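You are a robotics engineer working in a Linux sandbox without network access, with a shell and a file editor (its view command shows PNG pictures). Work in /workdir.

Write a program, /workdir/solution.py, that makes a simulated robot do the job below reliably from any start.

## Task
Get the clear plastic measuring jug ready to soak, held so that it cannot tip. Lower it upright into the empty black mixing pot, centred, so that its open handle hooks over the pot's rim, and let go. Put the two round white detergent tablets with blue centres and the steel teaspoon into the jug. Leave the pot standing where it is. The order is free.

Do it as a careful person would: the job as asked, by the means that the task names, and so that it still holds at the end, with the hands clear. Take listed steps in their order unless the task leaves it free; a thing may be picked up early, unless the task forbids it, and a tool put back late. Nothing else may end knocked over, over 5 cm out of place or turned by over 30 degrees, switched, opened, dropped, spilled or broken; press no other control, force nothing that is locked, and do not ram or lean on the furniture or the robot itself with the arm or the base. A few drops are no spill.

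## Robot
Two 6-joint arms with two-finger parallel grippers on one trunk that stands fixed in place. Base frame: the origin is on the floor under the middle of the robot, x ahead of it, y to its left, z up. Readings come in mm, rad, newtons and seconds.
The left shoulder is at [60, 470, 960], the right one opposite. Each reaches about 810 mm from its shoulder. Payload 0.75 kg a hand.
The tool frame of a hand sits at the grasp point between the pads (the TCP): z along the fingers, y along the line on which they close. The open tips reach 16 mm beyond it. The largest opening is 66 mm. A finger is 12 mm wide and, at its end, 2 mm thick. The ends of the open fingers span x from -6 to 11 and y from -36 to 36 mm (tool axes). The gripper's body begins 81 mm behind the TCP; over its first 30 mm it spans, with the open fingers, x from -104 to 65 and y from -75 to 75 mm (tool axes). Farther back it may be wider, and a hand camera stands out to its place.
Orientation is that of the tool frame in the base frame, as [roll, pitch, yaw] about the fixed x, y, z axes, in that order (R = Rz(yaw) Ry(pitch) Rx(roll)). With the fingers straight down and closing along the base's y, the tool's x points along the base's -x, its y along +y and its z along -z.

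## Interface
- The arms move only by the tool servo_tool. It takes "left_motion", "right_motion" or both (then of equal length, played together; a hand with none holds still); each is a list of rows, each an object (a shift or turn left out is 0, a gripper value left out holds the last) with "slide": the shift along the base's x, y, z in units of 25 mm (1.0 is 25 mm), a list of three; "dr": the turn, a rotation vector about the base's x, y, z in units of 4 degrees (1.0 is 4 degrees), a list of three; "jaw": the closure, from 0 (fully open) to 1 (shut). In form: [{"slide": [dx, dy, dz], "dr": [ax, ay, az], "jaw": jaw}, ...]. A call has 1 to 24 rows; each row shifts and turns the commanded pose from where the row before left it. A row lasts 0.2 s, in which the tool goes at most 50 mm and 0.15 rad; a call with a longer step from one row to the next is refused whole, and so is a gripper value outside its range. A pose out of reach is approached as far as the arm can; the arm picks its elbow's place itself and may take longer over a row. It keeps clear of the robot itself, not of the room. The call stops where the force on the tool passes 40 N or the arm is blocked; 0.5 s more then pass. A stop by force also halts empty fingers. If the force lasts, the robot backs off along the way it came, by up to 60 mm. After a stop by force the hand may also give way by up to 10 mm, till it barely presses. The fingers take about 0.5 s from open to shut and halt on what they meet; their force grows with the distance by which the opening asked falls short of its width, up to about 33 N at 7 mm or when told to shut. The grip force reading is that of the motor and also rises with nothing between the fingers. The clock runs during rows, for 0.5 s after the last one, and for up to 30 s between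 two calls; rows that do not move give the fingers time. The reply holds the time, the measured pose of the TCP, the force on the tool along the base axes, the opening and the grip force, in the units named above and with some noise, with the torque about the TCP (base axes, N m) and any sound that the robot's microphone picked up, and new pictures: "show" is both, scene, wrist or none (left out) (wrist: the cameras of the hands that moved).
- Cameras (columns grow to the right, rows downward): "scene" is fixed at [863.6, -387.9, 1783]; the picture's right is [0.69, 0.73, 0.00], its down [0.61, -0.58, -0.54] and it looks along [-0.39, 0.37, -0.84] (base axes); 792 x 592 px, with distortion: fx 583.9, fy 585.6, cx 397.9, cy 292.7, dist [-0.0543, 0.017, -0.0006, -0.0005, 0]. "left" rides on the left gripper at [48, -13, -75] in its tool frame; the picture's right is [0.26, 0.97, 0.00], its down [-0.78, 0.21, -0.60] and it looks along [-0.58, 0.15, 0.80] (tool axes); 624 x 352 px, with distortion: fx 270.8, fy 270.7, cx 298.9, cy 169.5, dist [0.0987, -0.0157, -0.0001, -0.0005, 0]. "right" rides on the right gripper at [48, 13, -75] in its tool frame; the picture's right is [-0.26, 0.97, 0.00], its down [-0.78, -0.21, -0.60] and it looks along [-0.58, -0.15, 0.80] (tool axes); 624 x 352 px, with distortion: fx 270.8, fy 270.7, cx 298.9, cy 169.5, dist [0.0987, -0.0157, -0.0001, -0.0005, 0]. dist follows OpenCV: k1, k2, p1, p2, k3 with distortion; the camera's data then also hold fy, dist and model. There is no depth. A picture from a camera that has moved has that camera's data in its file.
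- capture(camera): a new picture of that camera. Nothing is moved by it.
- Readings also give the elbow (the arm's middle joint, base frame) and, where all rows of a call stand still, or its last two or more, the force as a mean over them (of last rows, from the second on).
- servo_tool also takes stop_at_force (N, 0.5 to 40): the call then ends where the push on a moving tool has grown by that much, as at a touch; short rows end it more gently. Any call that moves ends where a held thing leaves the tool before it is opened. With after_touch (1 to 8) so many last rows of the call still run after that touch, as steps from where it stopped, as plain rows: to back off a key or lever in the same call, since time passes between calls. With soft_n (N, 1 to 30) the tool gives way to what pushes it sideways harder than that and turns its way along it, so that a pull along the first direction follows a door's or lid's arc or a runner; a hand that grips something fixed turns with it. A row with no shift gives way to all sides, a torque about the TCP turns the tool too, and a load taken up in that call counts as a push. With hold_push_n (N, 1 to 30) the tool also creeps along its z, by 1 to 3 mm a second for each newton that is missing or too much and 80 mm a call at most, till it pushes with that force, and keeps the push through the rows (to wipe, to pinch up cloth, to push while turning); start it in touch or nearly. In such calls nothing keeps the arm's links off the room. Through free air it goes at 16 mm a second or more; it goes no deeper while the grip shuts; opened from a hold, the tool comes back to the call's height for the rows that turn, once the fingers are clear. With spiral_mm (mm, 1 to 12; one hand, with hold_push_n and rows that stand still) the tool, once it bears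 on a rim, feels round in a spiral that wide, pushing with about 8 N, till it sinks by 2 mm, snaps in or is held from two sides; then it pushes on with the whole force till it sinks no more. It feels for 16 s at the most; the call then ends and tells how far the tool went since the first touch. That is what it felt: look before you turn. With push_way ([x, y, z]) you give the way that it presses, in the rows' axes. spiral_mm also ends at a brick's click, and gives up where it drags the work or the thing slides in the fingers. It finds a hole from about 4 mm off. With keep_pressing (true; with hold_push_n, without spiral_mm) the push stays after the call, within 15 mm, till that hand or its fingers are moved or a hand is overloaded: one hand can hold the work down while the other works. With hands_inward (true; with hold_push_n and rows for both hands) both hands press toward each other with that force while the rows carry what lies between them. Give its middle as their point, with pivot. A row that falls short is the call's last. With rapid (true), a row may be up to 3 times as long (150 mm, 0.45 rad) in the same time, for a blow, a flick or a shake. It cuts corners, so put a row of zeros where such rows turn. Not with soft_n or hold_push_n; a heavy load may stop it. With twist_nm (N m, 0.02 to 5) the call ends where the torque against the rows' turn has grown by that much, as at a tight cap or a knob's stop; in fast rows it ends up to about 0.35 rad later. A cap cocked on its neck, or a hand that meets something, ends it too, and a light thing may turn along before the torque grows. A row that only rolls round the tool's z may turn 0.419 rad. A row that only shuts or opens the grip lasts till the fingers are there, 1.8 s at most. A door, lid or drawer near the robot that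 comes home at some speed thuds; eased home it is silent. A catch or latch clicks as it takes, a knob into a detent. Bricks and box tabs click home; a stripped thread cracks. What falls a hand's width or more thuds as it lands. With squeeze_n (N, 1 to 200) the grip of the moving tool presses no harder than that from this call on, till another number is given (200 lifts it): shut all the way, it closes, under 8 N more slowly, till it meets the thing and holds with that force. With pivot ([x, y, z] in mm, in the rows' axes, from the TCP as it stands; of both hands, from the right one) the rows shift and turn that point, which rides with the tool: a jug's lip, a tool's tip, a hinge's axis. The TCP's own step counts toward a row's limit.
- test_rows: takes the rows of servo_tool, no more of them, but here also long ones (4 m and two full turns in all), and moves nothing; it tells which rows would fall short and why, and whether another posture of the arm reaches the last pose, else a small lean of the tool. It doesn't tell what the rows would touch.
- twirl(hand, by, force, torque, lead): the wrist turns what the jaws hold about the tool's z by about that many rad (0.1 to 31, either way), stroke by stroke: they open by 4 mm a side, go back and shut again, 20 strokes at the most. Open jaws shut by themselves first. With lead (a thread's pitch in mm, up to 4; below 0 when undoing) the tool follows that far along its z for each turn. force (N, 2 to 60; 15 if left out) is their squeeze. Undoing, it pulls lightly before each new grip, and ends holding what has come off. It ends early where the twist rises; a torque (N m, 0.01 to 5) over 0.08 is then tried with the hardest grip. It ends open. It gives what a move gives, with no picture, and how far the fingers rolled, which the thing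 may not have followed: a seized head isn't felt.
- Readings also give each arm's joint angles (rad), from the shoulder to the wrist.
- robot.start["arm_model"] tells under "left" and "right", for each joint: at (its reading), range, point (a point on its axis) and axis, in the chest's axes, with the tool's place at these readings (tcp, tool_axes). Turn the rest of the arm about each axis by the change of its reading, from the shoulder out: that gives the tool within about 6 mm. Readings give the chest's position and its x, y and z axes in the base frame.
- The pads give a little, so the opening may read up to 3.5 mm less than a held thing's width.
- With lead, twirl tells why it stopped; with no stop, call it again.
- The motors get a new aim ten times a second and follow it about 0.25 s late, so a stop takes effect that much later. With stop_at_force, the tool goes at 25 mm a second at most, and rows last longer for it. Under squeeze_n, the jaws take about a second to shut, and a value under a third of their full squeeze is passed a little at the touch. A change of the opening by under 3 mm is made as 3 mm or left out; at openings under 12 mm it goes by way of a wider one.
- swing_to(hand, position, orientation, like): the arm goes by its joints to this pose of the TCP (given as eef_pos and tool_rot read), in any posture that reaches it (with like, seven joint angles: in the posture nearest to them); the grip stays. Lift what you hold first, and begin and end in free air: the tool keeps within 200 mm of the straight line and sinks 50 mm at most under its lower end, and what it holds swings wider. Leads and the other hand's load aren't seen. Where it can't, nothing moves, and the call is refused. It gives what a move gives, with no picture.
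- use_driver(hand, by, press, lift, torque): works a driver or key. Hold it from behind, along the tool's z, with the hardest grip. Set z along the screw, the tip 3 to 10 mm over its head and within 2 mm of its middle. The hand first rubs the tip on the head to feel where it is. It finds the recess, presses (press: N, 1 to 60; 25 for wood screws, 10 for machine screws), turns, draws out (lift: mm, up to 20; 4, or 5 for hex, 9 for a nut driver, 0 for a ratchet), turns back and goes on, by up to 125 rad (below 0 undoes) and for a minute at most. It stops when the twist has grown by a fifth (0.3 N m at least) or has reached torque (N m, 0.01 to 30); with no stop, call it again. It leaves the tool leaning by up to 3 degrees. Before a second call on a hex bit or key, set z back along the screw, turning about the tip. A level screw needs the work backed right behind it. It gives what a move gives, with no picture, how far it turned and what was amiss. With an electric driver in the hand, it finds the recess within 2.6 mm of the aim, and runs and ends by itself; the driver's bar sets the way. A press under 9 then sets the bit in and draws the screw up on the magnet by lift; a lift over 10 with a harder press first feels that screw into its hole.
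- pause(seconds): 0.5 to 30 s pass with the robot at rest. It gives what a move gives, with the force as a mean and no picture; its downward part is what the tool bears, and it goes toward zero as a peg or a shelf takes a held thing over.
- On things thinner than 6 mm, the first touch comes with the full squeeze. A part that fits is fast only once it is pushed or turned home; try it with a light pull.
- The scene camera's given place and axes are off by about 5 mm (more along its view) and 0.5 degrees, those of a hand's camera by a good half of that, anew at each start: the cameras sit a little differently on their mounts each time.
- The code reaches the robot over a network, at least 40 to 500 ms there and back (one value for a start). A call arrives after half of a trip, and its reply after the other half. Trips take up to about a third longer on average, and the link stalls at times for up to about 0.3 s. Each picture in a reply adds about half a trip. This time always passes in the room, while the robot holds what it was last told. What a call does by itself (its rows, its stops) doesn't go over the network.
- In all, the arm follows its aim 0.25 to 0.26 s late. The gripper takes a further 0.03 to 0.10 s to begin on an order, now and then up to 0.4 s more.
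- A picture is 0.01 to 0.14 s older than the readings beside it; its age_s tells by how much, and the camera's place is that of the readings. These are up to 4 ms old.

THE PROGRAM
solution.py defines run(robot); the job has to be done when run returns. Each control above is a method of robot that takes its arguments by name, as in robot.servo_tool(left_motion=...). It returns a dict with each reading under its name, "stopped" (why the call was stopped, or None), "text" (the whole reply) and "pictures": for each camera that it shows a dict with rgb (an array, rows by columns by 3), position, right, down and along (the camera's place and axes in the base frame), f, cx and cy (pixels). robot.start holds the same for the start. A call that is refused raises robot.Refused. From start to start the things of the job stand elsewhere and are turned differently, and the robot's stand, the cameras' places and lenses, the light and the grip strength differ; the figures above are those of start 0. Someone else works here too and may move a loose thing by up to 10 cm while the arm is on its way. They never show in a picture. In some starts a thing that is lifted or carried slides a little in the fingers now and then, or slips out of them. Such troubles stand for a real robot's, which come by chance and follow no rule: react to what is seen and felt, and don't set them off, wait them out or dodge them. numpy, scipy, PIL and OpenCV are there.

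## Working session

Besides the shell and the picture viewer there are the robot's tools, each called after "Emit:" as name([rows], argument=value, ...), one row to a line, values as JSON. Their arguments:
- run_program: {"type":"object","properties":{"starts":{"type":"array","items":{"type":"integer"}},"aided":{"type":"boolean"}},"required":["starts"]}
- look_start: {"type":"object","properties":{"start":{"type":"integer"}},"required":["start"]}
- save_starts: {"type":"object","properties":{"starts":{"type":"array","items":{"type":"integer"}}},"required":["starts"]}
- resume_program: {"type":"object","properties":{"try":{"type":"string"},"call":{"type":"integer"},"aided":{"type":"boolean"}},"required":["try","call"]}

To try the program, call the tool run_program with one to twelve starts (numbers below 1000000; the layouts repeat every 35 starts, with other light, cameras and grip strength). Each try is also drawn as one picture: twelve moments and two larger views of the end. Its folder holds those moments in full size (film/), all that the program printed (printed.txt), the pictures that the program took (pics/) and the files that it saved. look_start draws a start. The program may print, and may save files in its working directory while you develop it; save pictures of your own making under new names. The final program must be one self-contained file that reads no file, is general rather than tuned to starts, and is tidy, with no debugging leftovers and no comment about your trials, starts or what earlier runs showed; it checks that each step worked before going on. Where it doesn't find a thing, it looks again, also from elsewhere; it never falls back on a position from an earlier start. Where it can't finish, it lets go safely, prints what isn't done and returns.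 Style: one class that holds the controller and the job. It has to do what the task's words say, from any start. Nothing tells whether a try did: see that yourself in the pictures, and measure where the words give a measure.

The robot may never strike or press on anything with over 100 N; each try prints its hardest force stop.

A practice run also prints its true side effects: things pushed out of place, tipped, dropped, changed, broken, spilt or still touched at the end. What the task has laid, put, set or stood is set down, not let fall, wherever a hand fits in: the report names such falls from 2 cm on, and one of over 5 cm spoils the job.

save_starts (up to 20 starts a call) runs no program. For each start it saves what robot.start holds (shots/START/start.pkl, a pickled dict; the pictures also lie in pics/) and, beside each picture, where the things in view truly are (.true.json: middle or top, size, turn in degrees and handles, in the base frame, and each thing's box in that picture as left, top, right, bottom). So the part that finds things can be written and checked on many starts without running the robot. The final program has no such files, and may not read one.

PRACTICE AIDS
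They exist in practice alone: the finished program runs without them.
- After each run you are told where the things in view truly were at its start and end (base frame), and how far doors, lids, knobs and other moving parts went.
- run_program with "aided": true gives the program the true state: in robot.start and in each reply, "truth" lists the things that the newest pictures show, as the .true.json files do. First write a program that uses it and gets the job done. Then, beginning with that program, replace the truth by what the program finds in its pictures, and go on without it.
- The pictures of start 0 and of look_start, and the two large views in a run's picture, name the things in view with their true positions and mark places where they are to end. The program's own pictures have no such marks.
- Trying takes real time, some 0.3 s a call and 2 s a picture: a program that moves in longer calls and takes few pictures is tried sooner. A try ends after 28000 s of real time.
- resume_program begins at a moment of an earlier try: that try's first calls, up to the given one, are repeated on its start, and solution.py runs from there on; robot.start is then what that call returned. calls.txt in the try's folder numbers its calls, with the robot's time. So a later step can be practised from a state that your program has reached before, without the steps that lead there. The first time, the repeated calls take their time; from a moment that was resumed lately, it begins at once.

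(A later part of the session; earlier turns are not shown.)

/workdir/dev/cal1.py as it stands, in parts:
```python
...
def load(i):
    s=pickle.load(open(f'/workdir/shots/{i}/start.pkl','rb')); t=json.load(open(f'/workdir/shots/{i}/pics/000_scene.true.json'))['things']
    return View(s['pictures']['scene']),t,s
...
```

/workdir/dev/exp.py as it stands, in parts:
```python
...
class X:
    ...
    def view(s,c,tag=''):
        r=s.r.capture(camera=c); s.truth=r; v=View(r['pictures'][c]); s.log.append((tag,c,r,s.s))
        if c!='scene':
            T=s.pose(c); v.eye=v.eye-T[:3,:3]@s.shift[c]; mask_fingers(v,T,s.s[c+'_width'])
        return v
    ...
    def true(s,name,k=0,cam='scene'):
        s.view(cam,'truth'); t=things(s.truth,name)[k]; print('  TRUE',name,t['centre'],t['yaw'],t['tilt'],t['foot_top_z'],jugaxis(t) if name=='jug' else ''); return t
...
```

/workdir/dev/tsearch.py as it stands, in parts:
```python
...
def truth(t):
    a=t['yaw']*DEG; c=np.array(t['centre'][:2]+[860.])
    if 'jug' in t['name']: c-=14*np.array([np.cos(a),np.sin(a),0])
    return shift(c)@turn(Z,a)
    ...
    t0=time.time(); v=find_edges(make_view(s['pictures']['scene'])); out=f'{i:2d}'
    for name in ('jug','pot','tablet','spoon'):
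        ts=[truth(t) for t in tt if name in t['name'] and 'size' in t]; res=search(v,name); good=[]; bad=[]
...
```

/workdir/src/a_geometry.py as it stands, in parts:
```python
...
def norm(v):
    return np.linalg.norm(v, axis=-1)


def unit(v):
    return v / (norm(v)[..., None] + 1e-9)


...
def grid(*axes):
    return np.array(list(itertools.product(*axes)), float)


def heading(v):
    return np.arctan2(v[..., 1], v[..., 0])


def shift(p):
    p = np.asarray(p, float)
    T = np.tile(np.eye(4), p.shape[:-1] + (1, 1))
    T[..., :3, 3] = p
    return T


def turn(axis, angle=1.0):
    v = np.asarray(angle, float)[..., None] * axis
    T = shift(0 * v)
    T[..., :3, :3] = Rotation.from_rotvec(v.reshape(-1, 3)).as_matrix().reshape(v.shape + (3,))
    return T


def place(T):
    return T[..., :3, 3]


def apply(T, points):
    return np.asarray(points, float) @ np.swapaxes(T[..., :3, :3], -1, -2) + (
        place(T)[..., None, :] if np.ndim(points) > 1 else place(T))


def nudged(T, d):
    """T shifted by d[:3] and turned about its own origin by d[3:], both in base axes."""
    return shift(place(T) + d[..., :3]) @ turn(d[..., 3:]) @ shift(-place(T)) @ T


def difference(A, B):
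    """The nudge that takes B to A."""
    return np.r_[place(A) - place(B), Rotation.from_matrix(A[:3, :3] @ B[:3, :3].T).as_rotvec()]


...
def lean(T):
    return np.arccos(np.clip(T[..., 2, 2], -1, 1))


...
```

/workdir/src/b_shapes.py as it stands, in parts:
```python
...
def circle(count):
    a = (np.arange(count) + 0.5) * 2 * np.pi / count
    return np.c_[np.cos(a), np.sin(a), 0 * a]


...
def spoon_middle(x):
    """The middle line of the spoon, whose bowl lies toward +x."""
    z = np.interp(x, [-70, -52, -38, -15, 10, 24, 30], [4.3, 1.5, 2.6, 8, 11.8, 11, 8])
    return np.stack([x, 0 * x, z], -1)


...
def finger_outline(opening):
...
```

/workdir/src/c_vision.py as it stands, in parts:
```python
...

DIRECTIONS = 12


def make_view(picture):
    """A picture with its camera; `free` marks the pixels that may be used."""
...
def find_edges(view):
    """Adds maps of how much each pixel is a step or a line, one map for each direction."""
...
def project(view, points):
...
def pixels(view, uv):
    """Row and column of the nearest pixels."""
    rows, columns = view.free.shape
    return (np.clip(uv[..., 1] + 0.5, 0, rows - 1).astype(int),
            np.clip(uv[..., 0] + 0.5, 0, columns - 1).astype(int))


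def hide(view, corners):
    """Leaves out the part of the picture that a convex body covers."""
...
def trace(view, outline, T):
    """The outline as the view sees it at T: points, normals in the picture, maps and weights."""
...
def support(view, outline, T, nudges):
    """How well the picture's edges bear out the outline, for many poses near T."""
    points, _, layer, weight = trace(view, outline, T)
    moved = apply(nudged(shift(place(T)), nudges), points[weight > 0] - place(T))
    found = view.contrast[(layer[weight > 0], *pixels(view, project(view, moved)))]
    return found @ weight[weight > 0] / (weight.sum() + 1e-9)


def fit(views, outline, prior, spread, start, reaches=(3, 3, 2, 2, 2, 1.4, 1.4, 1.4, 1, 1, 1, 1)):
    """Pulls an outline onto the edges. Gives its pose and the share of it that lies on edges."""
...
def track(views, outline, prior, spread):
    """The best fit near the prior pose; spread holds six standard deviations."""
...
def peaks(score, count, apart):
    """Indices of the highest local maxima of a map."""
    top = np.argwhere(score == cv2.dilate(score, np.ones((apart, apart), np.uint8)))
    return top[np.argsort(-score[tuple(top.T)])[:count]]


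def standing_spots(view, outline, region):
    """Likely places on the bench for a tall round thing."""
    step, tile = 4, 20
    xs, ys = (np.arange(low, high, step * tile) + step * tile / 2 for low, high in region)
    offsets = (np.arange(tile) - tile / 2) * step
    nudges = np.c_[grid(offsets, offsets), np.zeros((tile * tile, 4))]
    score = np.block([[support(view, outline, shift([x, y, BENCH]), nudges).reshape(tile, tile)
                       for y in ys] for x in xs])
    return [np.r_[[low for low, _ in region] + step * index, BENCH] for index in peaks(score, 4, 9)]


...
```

View /workdir/dev/m1.png

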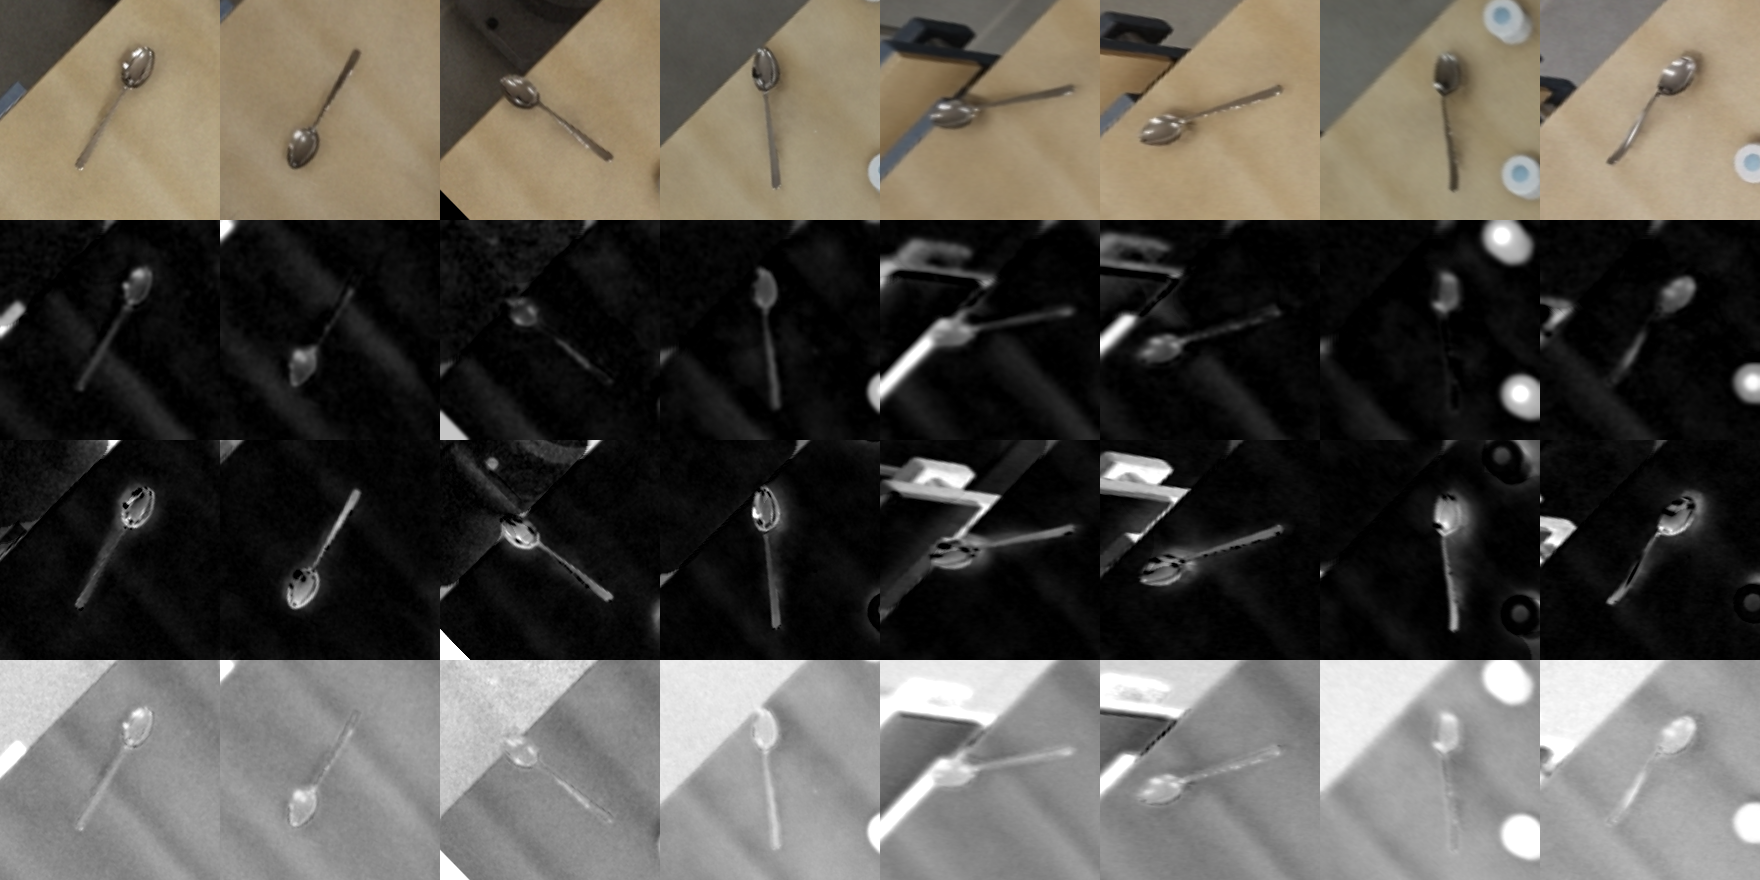

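```bash
cd /workdir/src; python - <<'EOF'
s=open('c_vision.py').read()
a=s.index('def standing_spots'); 
s=s[:a]+'''def tall_spots(view, outline, region):
    """Likely poses on the bench for a tall round thing."""
    step, tile = 4, 20
    xs, ys = (np.arange(low, high, step * tile) + step * tile / 2 for low, high in region)
    offsets = (np.arange(tile) - tile / 2) * step
    nudges = np.c_[grid(offsets, offsets), np.zeros((tile * tile, 4))]
    score = np.block([[support(view, outline, shift([x, y, BENCH]), nudges).reshape(tile, tile)
                       for y in ys] for x in xs])
    return [shift([*(np.min(region, 1) + step * index), BENCH]) for index in peaks(score, 4, 9)]


def flat_spots(view, name, region):
    """Likely poses for a tablet or the spoon, from small patches that stand out from the wood."""
    step = 2
    points = np.dstack(np.meshgrid(*(np.arange(low, high, step) for low, high in region),
                                   BENCH + (15 if name == 'tablet' else 7), indexing='ij'))
    where = pixels(view, project(view, points))
    free = view.free[where] > 0
    light, blue = np.moveaxis(cv2.GaussianBlur(view.tones, (0, 0), 0.7)[where], -1, 0)
    disc = cv2.getStructuringElement(cv2.MORPH_ELLIPSE, (29, 29))
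    paler = cv2.morphologyEx(np.where(free, blue, blue.max()), cv2.MORPH_TOPHAT, disc) * free
    if name == 'tablet':
        return [shift([*points[i, j, :2], BENCH]) for i, j in peaks(cv2.GaussianBlur(paler, (0, 0), 5), 14, 11)]
    darker = cv2.morphologyEx(np.where(free, light, light.min()), cv2.MORPH_BLACKHAT, disc) * free
    wood = blue - paler < np.percentile(blue[free], 10) + 0.13 if free.any() else free
    odd = np.clip(darker / 0.3 + paler / 0.15 - 0.2, 0, 1)
    bowl, handle = cv2.GaussianBlur(odd, (0, 0), 4), cv2.dilate(odd, np.ones((3, 3), np.uint8)) * wood
    spots = np.argwhere(bowl[::2, ::2] > 0.5) * 2
    turns = turn(Z, np.arange(0, 360, 4) * DEG)

    def mean(image, xs, ys):
        offsets = np.rint(apply(turns, grid(xs, ys, [0]))[..., :2] / step).astype(int) + 80
        padded = np.pad(image, 80)
        return sum(padded[spots[:, :1] + o[:, 0], spots[:, 1:] + o[:, 1]]
                   for o in offsets.swapaxes(0, 1)) / offsets.shape[1]

    along = np.arange(-110, -30, 12)
    merit = (np.minimum(mean(handle, along, [0]), mean(odd, [-12, 0, 12], [-7, 0, 7]))
             - mean(odd, along, [-14, 14]) - 0.3 * mean(odd, [-128, 33], [0]))
    score, yaw = np.zeros_like(odd), np.zeros(odd.shape, int)
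    score[tuple(spots.T)], yaw[tuple(spots.T)] = merit.max(1), merit.argmax(1)
    return [shift([*points[i, j, :2], BENCH]) @ turns[yaw[i, j]] @ shift(-47 * X)
            for i, j in peaks(score, 4, 15) if score[i, j] > 0.25]


def tone(view, T, points):
    """Median lightness and blueness at those of a thing's points that are in view."""
    where = pixels(view, project(view, apply(T, points)))
    tones = view.tones[where][view.free[where] > 0]
    return np.median(tones, 0) if len(tones) else np.full(2, np.nan)


def looks_like(view, name, T):
    """Whether the colours at T suit the thing."""
    c = circle(16)
    if name == 'tablet':
        white = tone(view, T, 14 * c + 15 * Z)
        return (tone(view, T, 4 * c + 16 * Z) - white)[1] > 0.06
    if name == 'spoon':
        bowl = tone(view, T, c * [12, 7, 0] + [47, 0, 8])
        return (bowl - tone(view, T, c * [32, 26, 0] + [40, 0, 0]))[1] > 0.04
    return True


def search(view, name, region=WORKSPACE):
    """Poses and qualities of what may be the named thing standing on the bench, best first."""
    outline = OUTLINES[name]
    if name in ('jug', 'pot'):
        spots = tall_spots(view, ROUND_JUG if name == 'jug' else outline, region)
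    else:
        spots = flat_spots(view, name, region)
    yaws = {'jug': np.arange(0, 360, 6), 'spoon': np.arange(-6, 7, 2)}.get(name, np.zeros(1)) * DEG
    nudges = np.c_[grid(*[np.arange(-8, 9, 2)] * 2), np.zeros((81, 4))]
    spread = np.array([6, 6, 4, 0.01, 0.01, 0.03 * (len(yaws) > 1)])
    results = []
    for spot in spots:
        poses = spot @ turn(Z, yaws)
        merit = np.array([support(view, outline, T, nudges) for T in poses])
        i, j = np.unravel_index(merit.argmax(), merit.shape)
        start = nudged(poses[i], nudges[j])
        T, quality = fit([view], outline, start, spread, start, (2, 2, 1.4, 1.4, 1, 1, 1, 1))
        results.append((T, quality, merit.max(), looks_like(view, name, T)))
    return sorted(results, key=lambda result: -result[1])
'''
s=s.replace("    return [shift([*points[i, j, :2], BENCH]) @ turns","    print(end=' '.join(f'{score[i,j]:.2f}' for i,j in peaks(score,3,15))+' :') #DEV\n    return [shift([*points[i, j, :2], BENCH]) @ turns")
open('c_vision.py','w').write(s)
EOF
cd ../dev; sed -i "s/for name in ('jug','pot','tablet','spoon')/for name in sys.argv[3:]/" tsearch.py; (OMP_NUM_THREADS=1 python tsearch.py 0 20 tablet spoon > o1.txt 2>&1 &) ; OMP_NUM_THREADS=1 python tsearch.py 20 40 tablet spoon > o2.txt 2>&1; sleep 4; cat o1.txt o2.txt
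```

```text
0.90 0.63 0.55 : 0 | t 0.82/0.45 e3 0.81/0.43 e4 x 0.54/0.18! | s 0.74/0.39 e5 x 0.44/0.15! 1.1s
0.97 0.91 0.54 : 1 | t 0.82/0.47 e7 0.82/0.47 e7 x 0.44/0.12 | s 0.74/0.38 e7 x 0.60/0.22! 1.1s
0.88 0.66 0.58 : 2 | t 0.81/0.50 e5 0.80/0.45 e6 x 0.38/0.11! | s 0.79/0.45 e5 x 0.57/0.23 1.1s
0.89 0.57 0.55 : 3 | t 0.82/0.47 e6 0.82/0.42 e6 x 0.51/0.15! | s 0.76/0.41 e7 x 0.46/0.22 1.0s
0.86 0.76 0.72 : 4 | t 0.81/0.51 e13 0.81/0.47 e12 x 0.51/0.14 | s 0.72/0.34 e12 x 0.58/0.27 1.0s
0.95 0.80 0.76 : 5 | t 0.77/0.39 e9 0.74/0.33 e10 x 0.40/0.10! | s 0.72/0.36 e13 x 0.65/0.30 1.0s
0.90 0.64 0.50 : 6 | t 0.81/0.48 e2 0.80/0.47 e1 x 0.47/0.14! | s 0.78/0.43 e6 x 0.48/0.13! 1.1s
0.93 0.62 0.56 : 7 | t 0.79/0.42 e20 0.77/0.38 e22 x 0.50/0.16! | s 0.73/0.37 e22 x 0.59/0.29 1.0s
0.87 0.48 0.47 : 8 | t 0.82/0.47 e17 0.79/0.40 e19 x 0.54/0.13! | s 0.76/0.42 e17 x 0.52/0.20 1.1s
0.96 0.61 0.53 : 9 | t 0.82/0.49 e11 0.81/0.44 e12 x 0.44/0.14 | s 0.70/0.38 e11 x 0.47/0.18 1.0s
0.91 0.71 0.51 :10 | t 0.82/0.49 e7 0.80/0.50 e7 x 0.43/0.09! | s 0.77/0.42 e5 x 0.43/0.19! 1.0s
0.89 0.65 0.60 :11 | t 0.73/0.32 e5 0.67/0.28 e5 x 0.49/0.08! | s 0.74/0.38 e4 x 0.69/0.37 1.1s
0.96 0.54 0.54 :12 | t 0.79/0.49 e8 0.77/0.44 e10 x 0.44/0.05! | s 0.76/0.41 e6 x 0.59/0.30 1.1s
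0.88 0.54 0.46 :13 | t 0.82/0.45 e4 0.81/0.43 e4 x 0.46/0.14 | s 0.75/0.40 e3 x 0.42/0.22! 1.1s
0.91 0.67 0.65 :14 | t 0.80/0.44 e10 0.77/0.40 e9 x 0.37/0.04! | s 0.69/0.32 e7 x 0.60/0.30 1.1s
0.92 0.79 0.55 :15 | t 0.82/0.49 e6 0.80/0.45 e6 x 0.52/0.18! | s 0.73/0.39 e8 x 0.50/0.22 1.1s
0.89 0.56 0.55 :16 | t 0.81/0.46 e6 0.80/0.45 e5 x 0.45/0.13 | s 0.77/0.44 e5 x 0.48/0.16 1.0s
0.75 0.69 0.59 :17 | t 0.76/0.37 e15 0.76/0.38 e15 x 0.45/0.12! | s 0.65/0.31 e19 x 0.43/0.13 1.0s
0.83 0.72 0.69 :18 | t 0.84/0.50 e11 0.83/0.47 e12 x 0.47/0.13 | s 0.70/0.34 e10 x 0.51/0.25 1.0s
0.93 0.60 0.57 :19 | t 0.78/0.41 e4 0.78/0.42 e3 x 0.49/0.12! | s 0.73/0.36 e7 x 0.57/0.27 1.0s
0.89 0.75 0.74 :20 | t 0.77/0.38 e17 0.74/0.35 e18 x 0.55/0.14 | s 0.68/0.33 e17 x 0.68/0.33 1.1s
0.90 0.59 0.57 :21 | t 0.80/0.46 e10 0.80/0.45 e10 x 0.44/0.13! | s 0.72/0.39 e12 x 0.57/0.24 1.1s
0.85 0.85 0.74 :22 | t 0.76/0.38 e7 0.75/0.35 e7 x 0.60/0.18 | s 0.75/0.42 e6 x 0.70/0.38 1.0s
0.89 0.66 0.64 :23 | t 0.78/0.41 e13 0.77/0.39 e16 x 0.38/0.10! | s 0.76/0.40 e16 x 0.61/0.30 1.0s
0.94 0.77 0.70 :24 | t 0.80/0.45 e6 0.78/0.43 e8 x 0.46/0.11! | s 0.75/0.41 e9 x 0.59/0.27 1.1s
0.94 0.53 0.52 :25 | t 0.81/0.46 e20 0.80/0.45 e20 x 0.40/0.11! | s 0.77/0.42 e19 x 0.57/0.30 1.0s
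0.92 0.85 0.77 :26 | t 0.77/0.40 e19 0.77/0.37 e19 x 0.49/0.13! | s 0.73/0.38 e18 x 0.67/0.33 1.1s
0.89 0.69 0.67 :27 | t 0.79/0.43 e3 0.78/0.42 e3 x 0.47/0.14 | s 0.72/0.36 e5 x 0.57/0.24 1.0s
0.88 0.61 0.60 :28 | t 0.79/0.44 e3 0.78/0.44 e4 x 0.56/0.17! | s 0.73/0.39 e6 x 0.57/0.26 1.1s
0.89 0.49 0.49 :29 | t 0.82/0.45 e15 0.76/0.40 e17 x 0.49/0.14! | s 0.80/0.47 e13 x 0.54/0.24 1.1s
0.90 0.50 0.49 :30 | t 0.83/0.45 e10 0.82/0.42 e9 x 0.54/0.19! | s 0.78/0.43 e11 x 0.53/0.25 1.1s
0.96 0.59 0.55 :31 | t 0.80/0.41 e7 0.79/0.44 e7 x 0.51/0.14! | s 0.73/0.37 e6 x 0.61/0.29 1.1s
0.96 0.62 0.49 :32 | t 0.79/0.45 e3 0.76/0.40 e4 x 0.42/0.13! | s 0.75/0.38 e5 x 0.51/0.18! 1.1s
0.94 0.75 0.56 :33 | t 0.80/0.48 e9 0.79/0.48 e9 x 0.42/0.07 | s 0.69/0.36 e9 x 0.57/0.26 1.1s
0.93 0.61 0.59 :34 | t 0.79/0.42 e11 0.78/0.38 e12 x 0.48/0.13! | s 0.75/0.38 e15 x 0.64/0.31 1.1s
0.80 0.53 0.50 :35 | t 0.78/0.43 e3 0.78/0.41 e3 x 0.47/0.12! | s 0.69/0.34 e4 x 0.57/0.26 1.1s
0.95 0.66 0.57 :36 | t 0.82/0.46 e2 0.81/0.44 e3 x 0.43/0.14! | s 0.73/0.39 e3 x 0.37/0.16! 1.0s
0.86 0.70 0.66 :37 | t 0.81/0.50 e6 0.79/0.47 e6 x 0.43/0.12! | s 0.77/0.42 e8 x 0.56/0.17 1.0s
0.89 0.56 0.56 :38 | t 0.80/0.41 e3 0.79/0.43 e3 x 0.44/0.12! | s 0.77/0.46 e4 x 0.48/0.15 1.0s
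0.84 0.76 0.71 :39 | t 0.81/0.50 e15 0.81/0.46 e16 x 0.48/0.13 | s 0.73/0.37 e16 x 0.58/0.28 1.0s
```

```bash
cd /workdir/dev; cat > tfalse.py <<'EOF'
from tsearch import *
def draw(v,outline,T,im,col=(0,255,0),k=1):
    P,_,_,w=trace(v,outline,T)
    for (a,b) in project(v,P[w>0]):
        if abs(a)<4000 and abs(b)<4000: cv2.circle(im,(int((a+.5)*k*16-8),int((b+.5)*k*16-8)),16,col,-1,cv2.LINE_AA,4)
ims=[]
for i in (11,20,22,26,1,5,34,4,17,39):
    s=pickle.load(open(f'/workdir/shots/{i}/start.pkl','rb')); v=find_edges(make_view(s['pictures']['scene']))
    T=search(v,'spoon')[1][0]; im=cv2.resize(s['pictures']['scene']['rgb'][...,::-1].copy(),None,fx=3,fy=3); draw(v,OUTLINES['spoon'],T,im,k=3)
    ims.append(cv2.getRectSubPix(im,(320,320),tuple(map(float,project(v,place(T))*3))))
cv2.imwrite('m1.png',np.vstack([np.hstack(ims[:5]),np.hstack(ims[5:])]))
EOF
python tfalse.py >/dev/null
```

```text
(no output)
```

View /workdir/dev/m1.png

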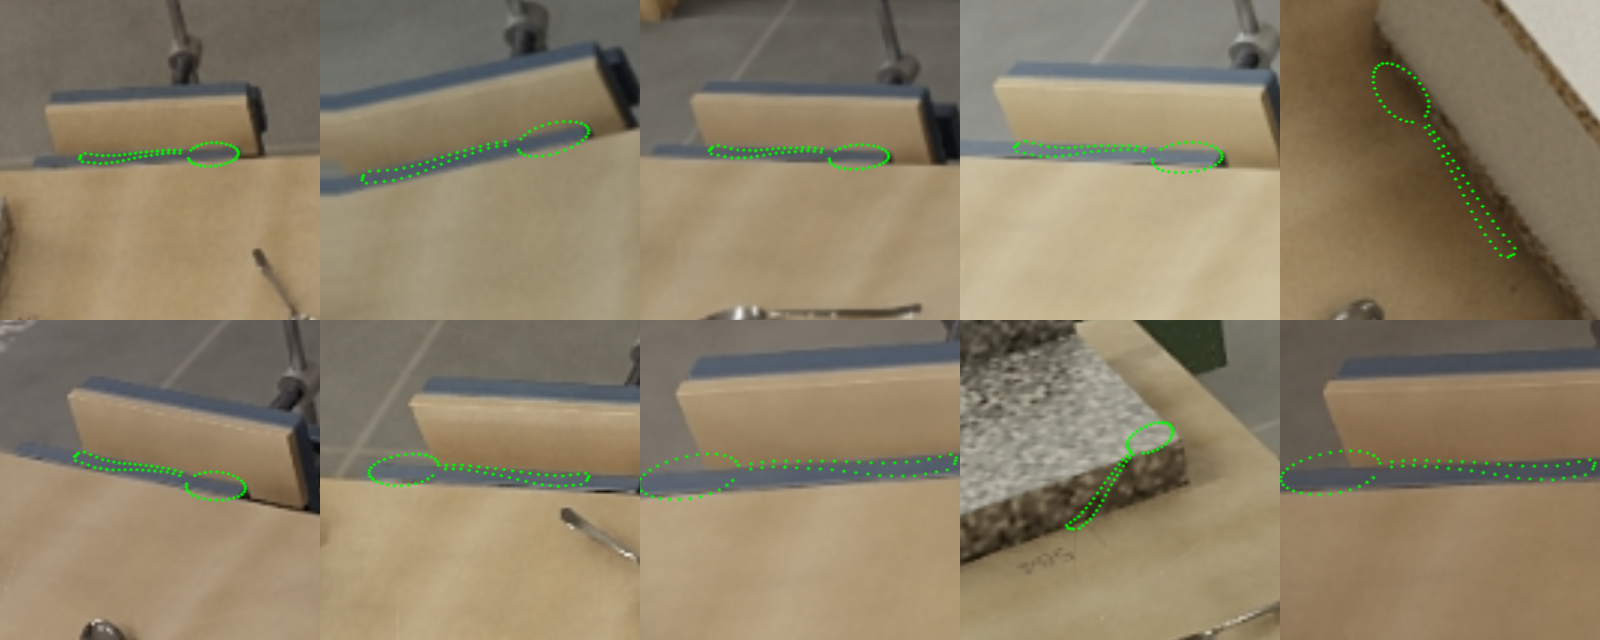

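```bash
cd /workdir/dev; cat > tcol.py <<'EOF'
from tsearch import *
import io,contextlib
good=[];bad=[];tg=[];tb=[]
def tn(v,T,P):
    w=pixels(v,project(v,apply(T,P))); return v.tones[w]
c=circle(16)
for i in range(40):
    s=pickle.load(open(f'/workdir/shots/{i}/start.pkl','rb')); tt=json.load(open(f'/workdir/shots/{i}/pics/000_scene.true.json'))['things']
    v=find_edges(make_view(s['pictures']['scene'])); G=[truth(t) for t in tt if 'spoon' in t['name'] and 'size' in t][0]
    with contextlib.redirect_stdout(io.StringIO()): res=search(v,'spoon')
    for T,q,m,ok in res:
        b=tn(v,T,np.r_[c*[8,5,0],c*[16,10,0]]+[47,0,8]); h=tn(v,T,spoon_middle(np.linspace(-65,-10,12))); w=tn(v,T,c*[90,30,0]); wood=np.percentile(w[:,1],25)
        f=[q,np.median(b[:,1])-wood,np.median(h[:,1])-wood,np.std(b[:,0]),np.ptp(b[:,0]),np.median(b[:,0])-np.percentile(w[:,0],60)]
        if norm(place(T)-place(G))<25: good.append(f)
        elif q>.54: bad.append(f)
    for k,(T,q,m,ok) in enumerate(search(v,'tablet')[:4]):
        wh=np.median(tn(v,T,14*c+15*Z),0); bl=np.median(tn(v,T,4*c+16*Z),0); w=tn(v,T,c*34)
        (tg if k<2 else tb).append([q,bl[1]-wh[1],wh[1]-np.percentile(w[:,1],25),wh[0]-np.median(w[:,0])])
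np.set_printoptions(precision=2)
print(np.percentile(good,[0,5,50,95,100],axis=0)); print(np.array(bad)); print(np.percentile(tg,[0,5,50,95,100],axis=0)); print(np.percentile(tb,[0,5,50,95,100],axis=0))
EOF
python tcol.py
```

```text
[[ 0.65  0.08 -0.    0.14  0.5  -0.64]
 [ 0.69  0.08  0.02  0.16  0.75 -0.55]
 [ 0.74  0.13  0.08  0.24  1.03 -0.42]
 [ 0.78  0.18  0.14  0.3   1.53 -0.33]
 [ 0.8   0.2   0.16  0.35  1.84 -0.29]]
[[ 0.6   0.02  0.01  0.08  0.26 -0.28]
 [ 0.57  0.46  0.55  0.1   0.45 -0.19]
 [ 0.58  0.4   0.48  0.06  0.16 -0.3 ]
 [ 0.57  0.32  0.46  0.08  0.22 -0.31]
 [ 0.65  0.41  0.46  0.1   0.37 -0.31]
 [ 0.58  0.35  0.47  0.06  0.19 -0.28]
 [ 0.57  0.34  0.01  0.12  0.4  -0.29]
 [ 0.59  0.29  0.47  0.04  0.15 -0.27]
 [ 0.69  0.37  0.42  0.11  0.4  -0.32]
 [ 0.67  0.36  0.44  0.07  0.25 -0.31]
 [ 0.65  0.31  0.32  0.11  0.42 -0.33]
 [ 0.59  0.49  0.48  0.25  0.73 -0.21]
 [ 0.6   0.36  0.44  0.02  0.1  -0.12]
 [ 0.57  0.34  0.4   0.02  0.13 -0.19]
 [ 0.68  0.39  0.47  0.08  0.33 -0.32]
 [ 0.65  0.35  0.49  0.07  0.31 -0.28]
 [ 0.57  0.24  0.04  0.19  0.57 -0.03]
 [ 0.57  0.28  0.48  0.04  0.12 -0.29]
 [ 0.7   0.33  0.42  0.11  0.35 -0.29]
 [ 0.67  0.32  0.45  0.11  0.37 -0.31]
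 [ 0.59 -0.04  0.4   0.37  1.1  -0.41]
 [ 0.61  0.4   0.46  0.08  0.31 -0.3 ]
 [ 0.55  0.36  0.41  0.06  0.2  -0.32]
 [ 0.59  0.42  0.5   0.05  0.17 -0.32]
 [ 0.57  0.25  0.3   0.33  1.   -0.61]
 [ 0.54  0.48  0.39  0.32  0.9  -0.22]
 [ 0.67  0.36  0.43  0.08  0.36 -0.28]
 [ 0.63  0.37  0.46  0.08  0.44 -0.25]
 [ 0.55  0.29  0.3   0.06  0.16 -0.27]
 [ 0.57  0.24  0.41  0.02  0.1  -0.22]
 [ 0.57  0.31  0.51  0.32  0.89 -0.25]
 [ 0.56  0.25  0.47  0.11  0.48 -0.22]
 [ 0.54  0.37  0.47  0.07  0.27 -0.22]
 [ 0.61  0.14  0.47  0.3   0.95 -0.65]
 [ 0.6   0.36  0.46  0.06  0.19 -0.14]
 [ 0.56  0.3   0.39  0.06  0.24 -0.24]
 [ 0.57  0.47  0.32  0.34  0.97 -0.19]
 [ 0.64  0.41  0.47  0.05  0.25 -0.25]
 [ 0.61  0.43  0.49  0.18  1.   -0.33]
 [ 0.57  0.3   0.38  0.04  0.16 -0.29]
 [ 0.56  0.06  0.06  0.18  0.75 -0.25]
 [ 0.54  0.35  0.5   0.15  0.59 -0.17]
 [ 0.58  0.42  0.49  0.05  0.19 -0.29]
 [ 0.55  0.32  0.46  0.09  0.27 -0.3 ]]
[[0.67 0.16 0.23 0.19]
 [0.75 0.17 0.25 0.2 ]
 [0.8  0.2  0.29 0.24]
 [0.82 0.22 0.32 0.28]
 [0.84 0.23 0.34 0.29]]
[[ 0.28 -0.13 -0.02 -0.76]
 [ 0.31 -0.02  0.02 -0.44]
 [ 0.42  0.03  0.13 -0.2 ]
 [ 0.54  0.17  0.34  0.19]
 [ 0.6   0.32  0.49  0.51]]
```

```bash
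cd /workdir/src; python - <<'EOF'
s=open('c_vision.py').read()
a=s.index('def tone(view'); b=s.index('def search(')
s=s[:a]+'''def looks_like(view, name, T):
    """Whether the colours at T suit the thing: white for a tablet, shiny grey for the spoon."""
    def tones(points):
        where = pixels(view, project(view, apply(T, points)))
        return view.tones[where][view.free[where] > 0]

    c = circle(16)
    if name == 'tablet':
        inner, outer = tones(np.r_[12 * c, 15 * c] + 15 * Z), tones(34 * c)
    elif name == 'spoon':
        inner = tones(np.r_[c * [8, 5, 0], c * [16, 10, 0]] + [47, 0, 8])
        outer = tones(c * [90, 30, 0])
    else:
        return True
    if min(len(inner), len(outer)) < 3:
        return False
    paler = np.median(inner[:, 1]) - np.percentile(outer[:, 1], 25)
    if name == 'tablet':
        return paler > 0.12 and np.median(inner[:, 0]) > np.median(outer[:, 0]) + 0.05
    return 0.03 < paler < 0.28 and np.ptp(inner[:, 0]) > 0.35


'''+s[b:]
s=s.replace("""    print(end=' '.join(f'{score[i,j]:.2f}' for i,j in peaks(score,3,15))+' :') #DEV\n""","")
s=s.replace('''    """Poses and qualities of what may be the named thing standing on the bench, best first."""''','''    """The poses at which the named thing is seen standing on the bench, clearest first."""''')
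s=s.replace('''        results.append((T, quality, merit.max(), looks_like(view, name, T)))
    return sorted(results, key=lambda result: -result[1])
''','''        if quality > CLEAR[name] and looks_like(view, name, T):
            results.append((quality, T))
    return [T for _, T in sorted(results, key=lambda result: -result[0])]
''')
s=s.replace("DIRECTIONS = 12\n","DIRECTIONS = 12\nCLEAR = {'jug': 0.53, 'pot': 0.53, 'tablet': 0.6, 'spoon': 0.6}    # least quality of a true fit\n")
open('c_vision.py','w').write(s)
EOF
cat > d_arm.py <<'EOF'


# ---------------------------------------------------------------- arm and hand

UPPER_ARM, FOREARM, HAND = 305.9, 300.0, 199.7
REACH = 594.0                                # farthest that the wrist goes from the shoulder
LOWEST = np.array([-2.0, -1.5, 0.24, -2.6, 0.3, -3.0])
HIGHEST = np.array([2.0, 1.38, 2.7, 2.6, 2.16, 3.0])
SAG = np.array([0, -10, -10, 0, 6, 0]) / 1000        # how far the joints trail their aim at rest
FRICTION = np.array([2, 16, 7, 4, 5, 3]) / 1000      # and how much more when they move
TIP = np.array([3.3, 0, 16])                 # midway between the fingertips, in tool axes


def attitude(azimuth, tilt, roll):
    """Fingers tilted from straight down toward the azimuth; at no roll the camera is beneath."""
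    return turn(Z, azimuth) @ turn(Y, -np.asarray(tilt)) @ np.diag([-1.0, 1, -1, 1]) @ turn(Z, roll)


def to_joints(shoulder, T):
    """Swing, lift of the upper arm, bend of the elbow and the three angles of the wrist."""
    wrist = apply(T, -HAND * Z) - shoulder
    d = np.clip(norm(wrist), 50, UPPER_ARM + FOREARM - 1e-3)
    lift = (np.arctan2(norm(wrist[..., :2]), wrist[..., 2])
            - np.arccos((UPPER_ARM ** 2 + d * d - FOREARM ** 2) / (2 * UPPER_ARM * d)))
    bend = np.arccos((d * d - UPPER_ARM ** 2 - FOREARM ** 2) / (2 * UPPER_ARM * FOREARM))
    M = turn(Y, -lift - bend) @ turn(Z, -heading(wrist)) @ T
    return np.stack([heading(wrist), lift, bend, heading(M[..., 2]), lean(M),
                     np.arctan2(M[..., 2, 1], -M[..., 2, 0])], -1)


def to_frames(shoulder, q):
    """Poses of the elbow and of the tool."""
    elbow = shift(shoulder) @ turn(Z, q[..., 0]) @ turn(Y, q[..., 1]) @ shift(UPPER_ARM * Z)
    wrist = elbow @ turn(Y, q[..., 2]) @ shift(FOREARM * Z)
    return elbow, wrist @ turn(Z, q[..., 3]) @ turn(Y, q[..., 4]) @ turn(Z, q[..., 5]) @ shift(HAND * Z)


def slack(shoulder, T):
    """How far the joints are from their limits at T; below zero if it cannot be reached."""
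    q = to_joints(shoulder, T)
    return np.minimum(q - LOWEST, HIGHEST - q).min(-1)


def pulled_in(shoulder, T):
    """T, drawn level toward the shoulder as far as it must be to be within reach."""
    wrist = apply(T, -HAND * Z) - shoulder
    level = wrist * [1, 1, 0]
    excess = norm(level) - np.sqrt(np.maximum(REACH ** 2 - wrist[..., 2] ** 2, 1e4))
    return shift(-unit(level) * np.maximum(excess, 0)[..., None]) @ T


def finger_parts(opening):
    """Corners of the convex parts of both fingers, in tool axes."""
    blade = [[8, 0, 16], [-2, 0, 16], [8, 3, 16], [20, 26, -40], [-21, 5, -40], [-21, 26, -40],
             [-27, 6, -58], [22, 32, -56]]
    root = [[31, 4, -48], [27, 27, -50], [33, 4, -62], [28, 30, -62], [0, 6, -62], [0, 6, -48]]
    return [(part + opening / 2 * Y) * [1, side, 1] for part in (blade, root) for side in (-1, 1)]


def hand_points(opening):
    """Points spread over the fingers, the gripper's body and the camera, in tool axes."""
    z = np.linspace(16, -74, 13)
    x_low, x_high, y_low, y_high = (np.interp(-z, [-16, 40, 55], ends) for ends in (
        [-1.4, -22, -33], [8, 20, 33], [0, 5.7, 5], [3, 26, 32]))
    fingers = [np.c_[x, side * (y + opening / 2), z]
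               for x in (x_low, x_high) for y in (y_low, y_high) for side in (-1, 1)]
    return np.concatenate([*fingers, grid(np.linspace(-104, 65, 9), np.linspace(-75, 75, 7), [-81]),
                           grid([-104, -20, 65], [-75, 0, 75], [-115]),
                           grid([30, 50, 72], [-32, 0, 32], [-66]),
                           45 * circle(6) - 160 * Z, 40 * circle(6) - HAND * Z])


def rod_gap(points, a, b):
    """Distance of points from the line between a and b."""
    share = np.clip(dot(points - a, b - a) / dot(b - a, b - a), 0, 1)
    return norm(points - a - share * (b - a))


def drum_gap(points, foot, radius, height):
    """Distance of points from an upright drum; below zero inside it."""
    out, over = norm(points[..., :2] - foot[:2]) - radius, points[..., 2] - foot[2] - height
    return np.hypot(np.maximum(out, 0), np.maximum(over, 0)) + np.minimum(np.maximum(out, over), 0)


DRUMS = {                                    # x, radius and height of drums that hold each thing
    'pot': [(0, 79, POT_HEIGHT)],
    'jug': [(0, 60, JUG_HEIGHT), (-50, 22, JUG_HEIGHT), (82, 20, 138)],
    'tablet': [(0, 20, 17)],
    'spoon': [(55, 16, 11), (38, 15, 11), (10, 6, 13), (-15, 6, 10), (-40, 6, 6), (-63, 7, 6)],
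}
BODIES = {                                   # points that stand for each thing when it is held
    'jug': np.r_[50 * circle(12), 56 * circle(8) + 90 * Z, HANDLE[::2] + 5 * X],
    'tablet': np.r_[20 * circle(8), 20 * circle(8) + 16 * Z],
    'spoon': np.r_[spoon_middle(np.linspace(-70, 70, 11)), [[47, 15, 8], [47, -15, 8]]],
}
OPENING = {'jug': 40.0, 'tablet': 64.0, 'spoon': 26.0}       # of the fingers as they come down


def rim_grasps():
    """Tool poses, in the jug's frame, that pinch its wall with the camera on top."""
    angle, side, tilt = grid([a for a in range(0, 360, 6) if abs(a - 180) > 38], [-1, 1],
                             range(24, 58, 3)).T
    tilt, depth = tilt * DEG, 13.0
    ahead = np.minimum(0.375 * (depth + 4.7 * np.sin(tilt)) * np.tan(tilt + 20 * DEG), 19)
    tip = np.stack([-ahead ** 2 / 232, side * ahead, 0 * ahead - depth], -1)
    return (turn(Z, angle * DEG) @ shift([58.5, 0, JUG_HEIGHT]) @ turn(Y, 3.8 * DEG) @ shift(tip)
            @ attitude(side * np.pi / 2, tilt, np.pi) @ shift(-TIP))


def tablet_grasps():
    azimuth, tilt, roll = grid(range(0, 360, 10), range(0, 50, 3), [0, 180]).T * DEG
    return shift(6 * Z) @ attitude(azimuth, tilt, roll) @ shift(-TIP)


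def spoon_grasps():
    """Tool poses that pinch the spoon's neck by its edges, with the fingertips on the bench."""
    cant, azimuth, tilt, roll = grid(range(-45, 46, 3), [0, 180], range(0, 46, 5), [0, 180]).T * DEG
    R = turn(X, cant) @ attitude(azimuth, tilt, roll)
    neck = spoon_middle(np.where(azimuth == 0, -12 + 20 * np.abs(cant), 6))
    lowest = apply(R, grid([-4.7, 4.7], [-6, 6], [0]))[..., 2].min(-1)
    bite = (neck[:, 2] + lowest) / -R[:, 2, 2]
    return shift(neck) @ R @ shift(bite[:, None] * Z - TIP)


def mouth_floor(points, margin=11):
    """The lowest height that points may take when they are lowered into or beside the jug."""
    r = norm(points[..., :2]) + margin
    return np.where(r < 57, np.maximum(36, (r - 48) * JUG_HEIGHT / 9),
                    np.where(r < 103 + 2 * margin, JUG_HEIGHT + margin, 20))
EOF
cat > e_job.py <<'EOF'


# ---------------------------------------------------------------- controller and job

SEAT = 21.0              # height of the jug's base above the pot's when it is home
OFF_CENTRE = 4.0         # the room between pot and jug is even with the jug this far toward its handle
OVER_RIM = POT_HEIGHT + 24


class SoakJob:
    """A step that fails raises RuntimeError; the job then makes things safe, looks and tries anew."""

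    def __init__(self, robot):
        self.robot = robot
        self.reading = robot.start
        self.things = []
        self.arms = [self.make_arm(side) for side in ('left', 'right')]
        self.scene_eye = np.array(robot.start['pictures']['scene']['position'], float)

    # ------------------------------------------------------------ moving

    def make_arm(self, side):
        start = self.robot.start
        shoulder = (np.array(start['chest position'])
                    + np.array(start['arm_model'][side]['point'][1]) @ np.array(start['chest axes']))
        arm = SimpleNamespace(side=side, shoulder=shoulder, held=None, grip=None)
        arm.home = shift(shoulder + [240, 0, 200]) @ attitude(0, 0, 0)
        arm.aim, arm.lag, arm.drag = self.tool(arm), SAG.copy(), np.zeros(6)
        arm.camera = self.camera_mount(arm, start['pictures'][side])
        return arm

    def other(self, arm):
        return self.arms[arm is self.arms[0]]

    def tool(self, arm):
        roll, pitch, yaw = self.reading[arm.side + '_tool_rot']
        return shift(self.reading[arm.side + '_eef_pos']) @ turn(Z, yaw) @ turn(Y, pitch) @ turn(X, roll)

    def opening(self, arm):
        return self.reading[arm.side + '_width']

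    def send(self, arm, rows, **options):
        for first in range(0, len(rows), 24):
            self.reading = self.robot.servo_tool(
                **{arm.side + '_motion': rows[first:first + 24]}, **options)
            if self.reading['stopped']:
                arm.aim, arm.lag = self.tool(arm), SAG.copy()
                raise RuntimeError(self.reading['stopped'])

    def set_fingers(self, arm, opening, squeeze=200):
        self.send(arm, [{'jaw': 1 - opening / 66}, {}], squeeze_n=squeeze)

    def follow(self, arm, path, learn=0.7):
        """Runs through joint angles, aiming beyond them by what the joints are known to trail."""
        before, rows = to_joints(arm.shoulder, self.tool(arm)), []
        for q in path:
            arm.drag = np.clip(arm.drag + (q - before) / 0.003, -1, 1)
            before, angles = q, q + arm.lag + FRICTION * arm.drag
            angles[2] = max(angles[2], 0.12)
            aim = to_frames(arm.shoulder, angles)[1]
            d = difference(aim, arm.aim)
            count = int(max(norm(d[:3]) / 48, norm(d[3:]) / 0.145)) + 1
            rows += [{'slide': (d[:3] / 25 / count).tolist(),
                      'dr': (d[3:] / (4 * DEG) / count).tolist()}] * count
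            arm.aim = aim
        self.send(arm, rows)
        short = path[-1] - to_joints(arm.shoulder, self.tool(arm))
        arm.lag = np.clip(arm.lag + learn * short, -0.07, 0.07)

    def paced(self, arm, path, pace):
        """The same path of joint angles, in steps of at most `pace` mm, with gentle ends."""
        poses = to_frames(arm.shoulder, path)[1]
        steps = np.array([difference(b, a) for a, b in zip(poses, poses[1:])])
        way = np.r_[0, np.cumsum(np.maximum(norm(steps[:, :3]), 300 * norm(steps[:, 3:])) + 1e-6)]
        count = int(way[-1] / pace) + 3
        speed = np.minimum(np.minimum(np.arange(count) + 0.7, count - 0.3 - np.arange(count)), 2.7)
        at = np.cumsum(speed) / speed.sum() * way[-1]
        return np.stack([np.interp(at, way, angles) for angles in path.T], -1)

    def go_through(self, arm, poses, pace, learn=0.7):
        if slack(arm.shoulder, poses[-1]) < -0.04:
            raise RuntimeError('a pose is out of reach')
        path = to_joints(arm.shoulder, np.array([self.tool(arm), *poses]))
        self.follow(arm, self.paced(arm, path, pace), learn)

    def glide(self, arm, goal, pace=12, within=None, learn=0.7):
        """Moves the tool straight to the goal, and corrects until it is within so many mm."""
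        start = self.tool(arm)
        steps = np.linspace(0, 1, 9)[1:, None] * difference(goal, start)
        self.go_through(arm, nudged(start, steps), pace, learn)
        for _ in range(6 if within else 0):
            d = difference(goal, self.tool(arm))
            if max(norm(d[:3]), 120 * norm(d[3:])) < within:
                break
            self.follow(arm, [to_joints(arm.shoulder, goal)])

    def feel_down(self, arm, goal, beyond):
        """Lowers the tool in small steps until something bears it, at most so far beyond the goal."""
        for height in np.arange(place(self.tool(arm))[2] - place(goal)[2] - 2, -beyond - 5, -2):
            step = shift(height * Z) @ goal
            self.follow(arm, [to_joints(arm.shoulder, step)], learn=0)
            if place(self.tool(arm))[2] - place(step)[2] > 4.5:
                break

    def travel(self, arm, goal):
        """Takes the hand to the goal, rising as far as it must to keep clear of everything."""
        start, points = self.tool(arm), self.body(arm)
        routes = []
        for level in np.arange(BENCH, BENCH + 400, 30):
            raised = [pulled_in(arm.shoulder, shift(max(level - place(T)[2], 0) * Z) @ T)
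                      for T in (start, goal)]
            q = to_joints(arm.shoulder, np.array([start, *raised, goal]))
            path = np.concatenate([np.linspace(a, b, 16) for a, b in zip(q, q[1:])])
            poses = to_frames(arm.shoulder, path)[1]
            gaps = self.clearance(arm, apply(poses, points))
            from_ends = np.minimum(norm(place(poses - start)), norm(place(poses - goal)))
            wanted = np.minimum(min(gaps[0], gaps[-1]) - 1 + from_ends / 3, 45)
            routes.append((min((gaps - wanted).min(), 0), -level, path))
            if routes[-1][0] == 0:
                break
        self.follow(arm, self.paced(arm, max(routes, key=lambda route: route[:2])[2],
                                    24 if arm.held else 36))

    def park(self, arm):
        if norm(place(self.tool(arm) - arm.home)) > 40:
            self.travel(arm, arm.home)

    # ------------------------------------------------------------ room to move

    def thing(self, name):
        return next((thing for thing in self.things if thing.name == name), None)

    def body(self, arm):
        """Points on the hand and on what it holds, in tool axes."""
        held = [apply(arm.grip, BODIES[arm.held.name])] if arm.held else []
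        return np.concatenate([hand_points(self.opening(arm)), *held])

    def arm_gap(self, arm, T, points):
        """Distance of points from an arm whose tool is at T."""
        elbow = place(to_frames(arm.shoulder, to_joints(arm.shoulder, T))[0])
        wrist, body, tip = apply(T, [[0, 0, -HAND], [-20, 0, -110], TIP])
        return np.minimum.reduce([rod_gap(points, elbow, wrist) - 45, norm(points - body) - 110,
                                  rod_gap(points, wrist, tip) - 45])

    def clearance(self, arm, points, but=(), bench=True):
        """For each set of points, its least distance from the things, the bench and the other arm."""
        gaps = [self.arm_gap(self.other(arm), self.tool(self.other(arm)), points)]
        gaps += [points[..., 2] - BENCH] if bench else []
        for thing in self.things:
            if not any(thing is t for t in (arm.held, *but)):
                gaps += [drum_gap(points, apply(thing.pose, x * X), radius, height)
                         for x, radius, height in DRUMS[thing.name]]
        return np.min([gap.min(-1) for gap in gaps], 0)

    # ------------------------------------------------------------ seeing

    def camera_mount(self, arm, picture):
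        """The camera's pose in tool axes, corrected by where it sees the fingertips."""
        view, T = find_edges(make_view(picture)), self.tool(arm)
        fingers, quality = track([view], finger_outline(self.opening(arm)), T, [2.5] * 3 + [0.004] * 3)
        camera = shift(view.eye - (place(fingers - T) if quality > 0.55 else 0))
        camera[:3, :3] = view.axes
        return inverse(T) @ camera

    def look(self, viewer=None):
        """A view from an arm's camera, or from the scene camera, with the robot masked out."""
        name = viewer.side if viewer else 'scene'
        view = make_view(self.robot.capture(camera=name)['pictures'][name])
        for arm in self.arms:
            T = self.tool(arm)
            if arm is viewer:
                view.eye = place(T @ arm.camera)
            else:
                elbow = to_frames(arm.shoulder, to_joints(arm.shoulder, T))[0]
                around = grid([-35, 35], [-35, 35], [-35, 35])
                hide(view, np.r_[place(elbow) + around, apply(T, around - HAND * Z)])
                hide(view, apply(T, np.r_[grid([-35, 65], [-75, 75], [-75]), around - HAND * Z]))
            for part in finger_parts(self.opening(arm)):
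                hide(view, apply(T, part))
        return find_edges(view)

    def viewpoints(self, arm, target, distance, aim=(0, -0.1, 1)):
        """Tool poses from which the hand's camera sees the target, with their sights and costs."""
        azimuth, tilt, roll = grid(range(-75, 76, 15), range(-24, 73, 8), range(-150, 181, 30)).T * DEG
        R = attitude(heading(target - arm.shoulder) + azimuth, tilt, roll)
        sights = apply(R, arm.camera[:3, :3] @ unit(np.array(aim, float)))
        poses = shift(target - distance * sights - apply(R, place(arm.camera))) @ R
        keep = (slack(arm.shoulder, poses) > 0.1) & (sights[:, 2] < -0.1)
        poses, sights = poses[keep], sights[keep]
        points = apply(poses, self.body(arm)[::3])
        costs = np.maximum(60 - self.clearance(arm, points), 0) ** 2 / 10
        return poses, sights, costs

    def effort(self, arm, poses, start):
        """A measure of how far the joints turn between two poses."""
        return norm(to_joints(arm.shoulder, poses) - to_joints(arm.shoulder, start))

    def go_and_look(self, arm, target, distance, like, seen=(), aim=(0, -0.1, 1)):
        """Looks down at the target from a pose that is much like the given one."""
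        poses, sights, costs = self.viewpoints(arm, target, distance, aim)
        if not len(poses):
            raise RuntimeError('the hand cannot look there')
        lines = target - sights[:, None] * np.linspace(40, distance, 8)[:, None]
        costs += (np.maximum(30 - self.clearance(arm, lines, seen, bench=False), 0)
                  + 40 * (1 + sights[:, 2]) + 15 * self.effort(arm, poses, like))
        self.travel(arm, poses[costs.argmin()])
        return self.look(arm)

    def refind(self, view, name, prior, off, askew=0.03):
        """The thing's pose in a view, if it is about `off` mm from where it was expected."""
        spread = [off, off, off * 0.7, askew, askew, (askew + 0.02) * (name in ('jug', 'spoon'))]
        T, quality = track([view], OUTLINES[name], prior, spread)
        return T if quality > CLEAR[name] - 0.05 and looks_like(view, name, T) else None
EOF
```

```text
(no output)
```

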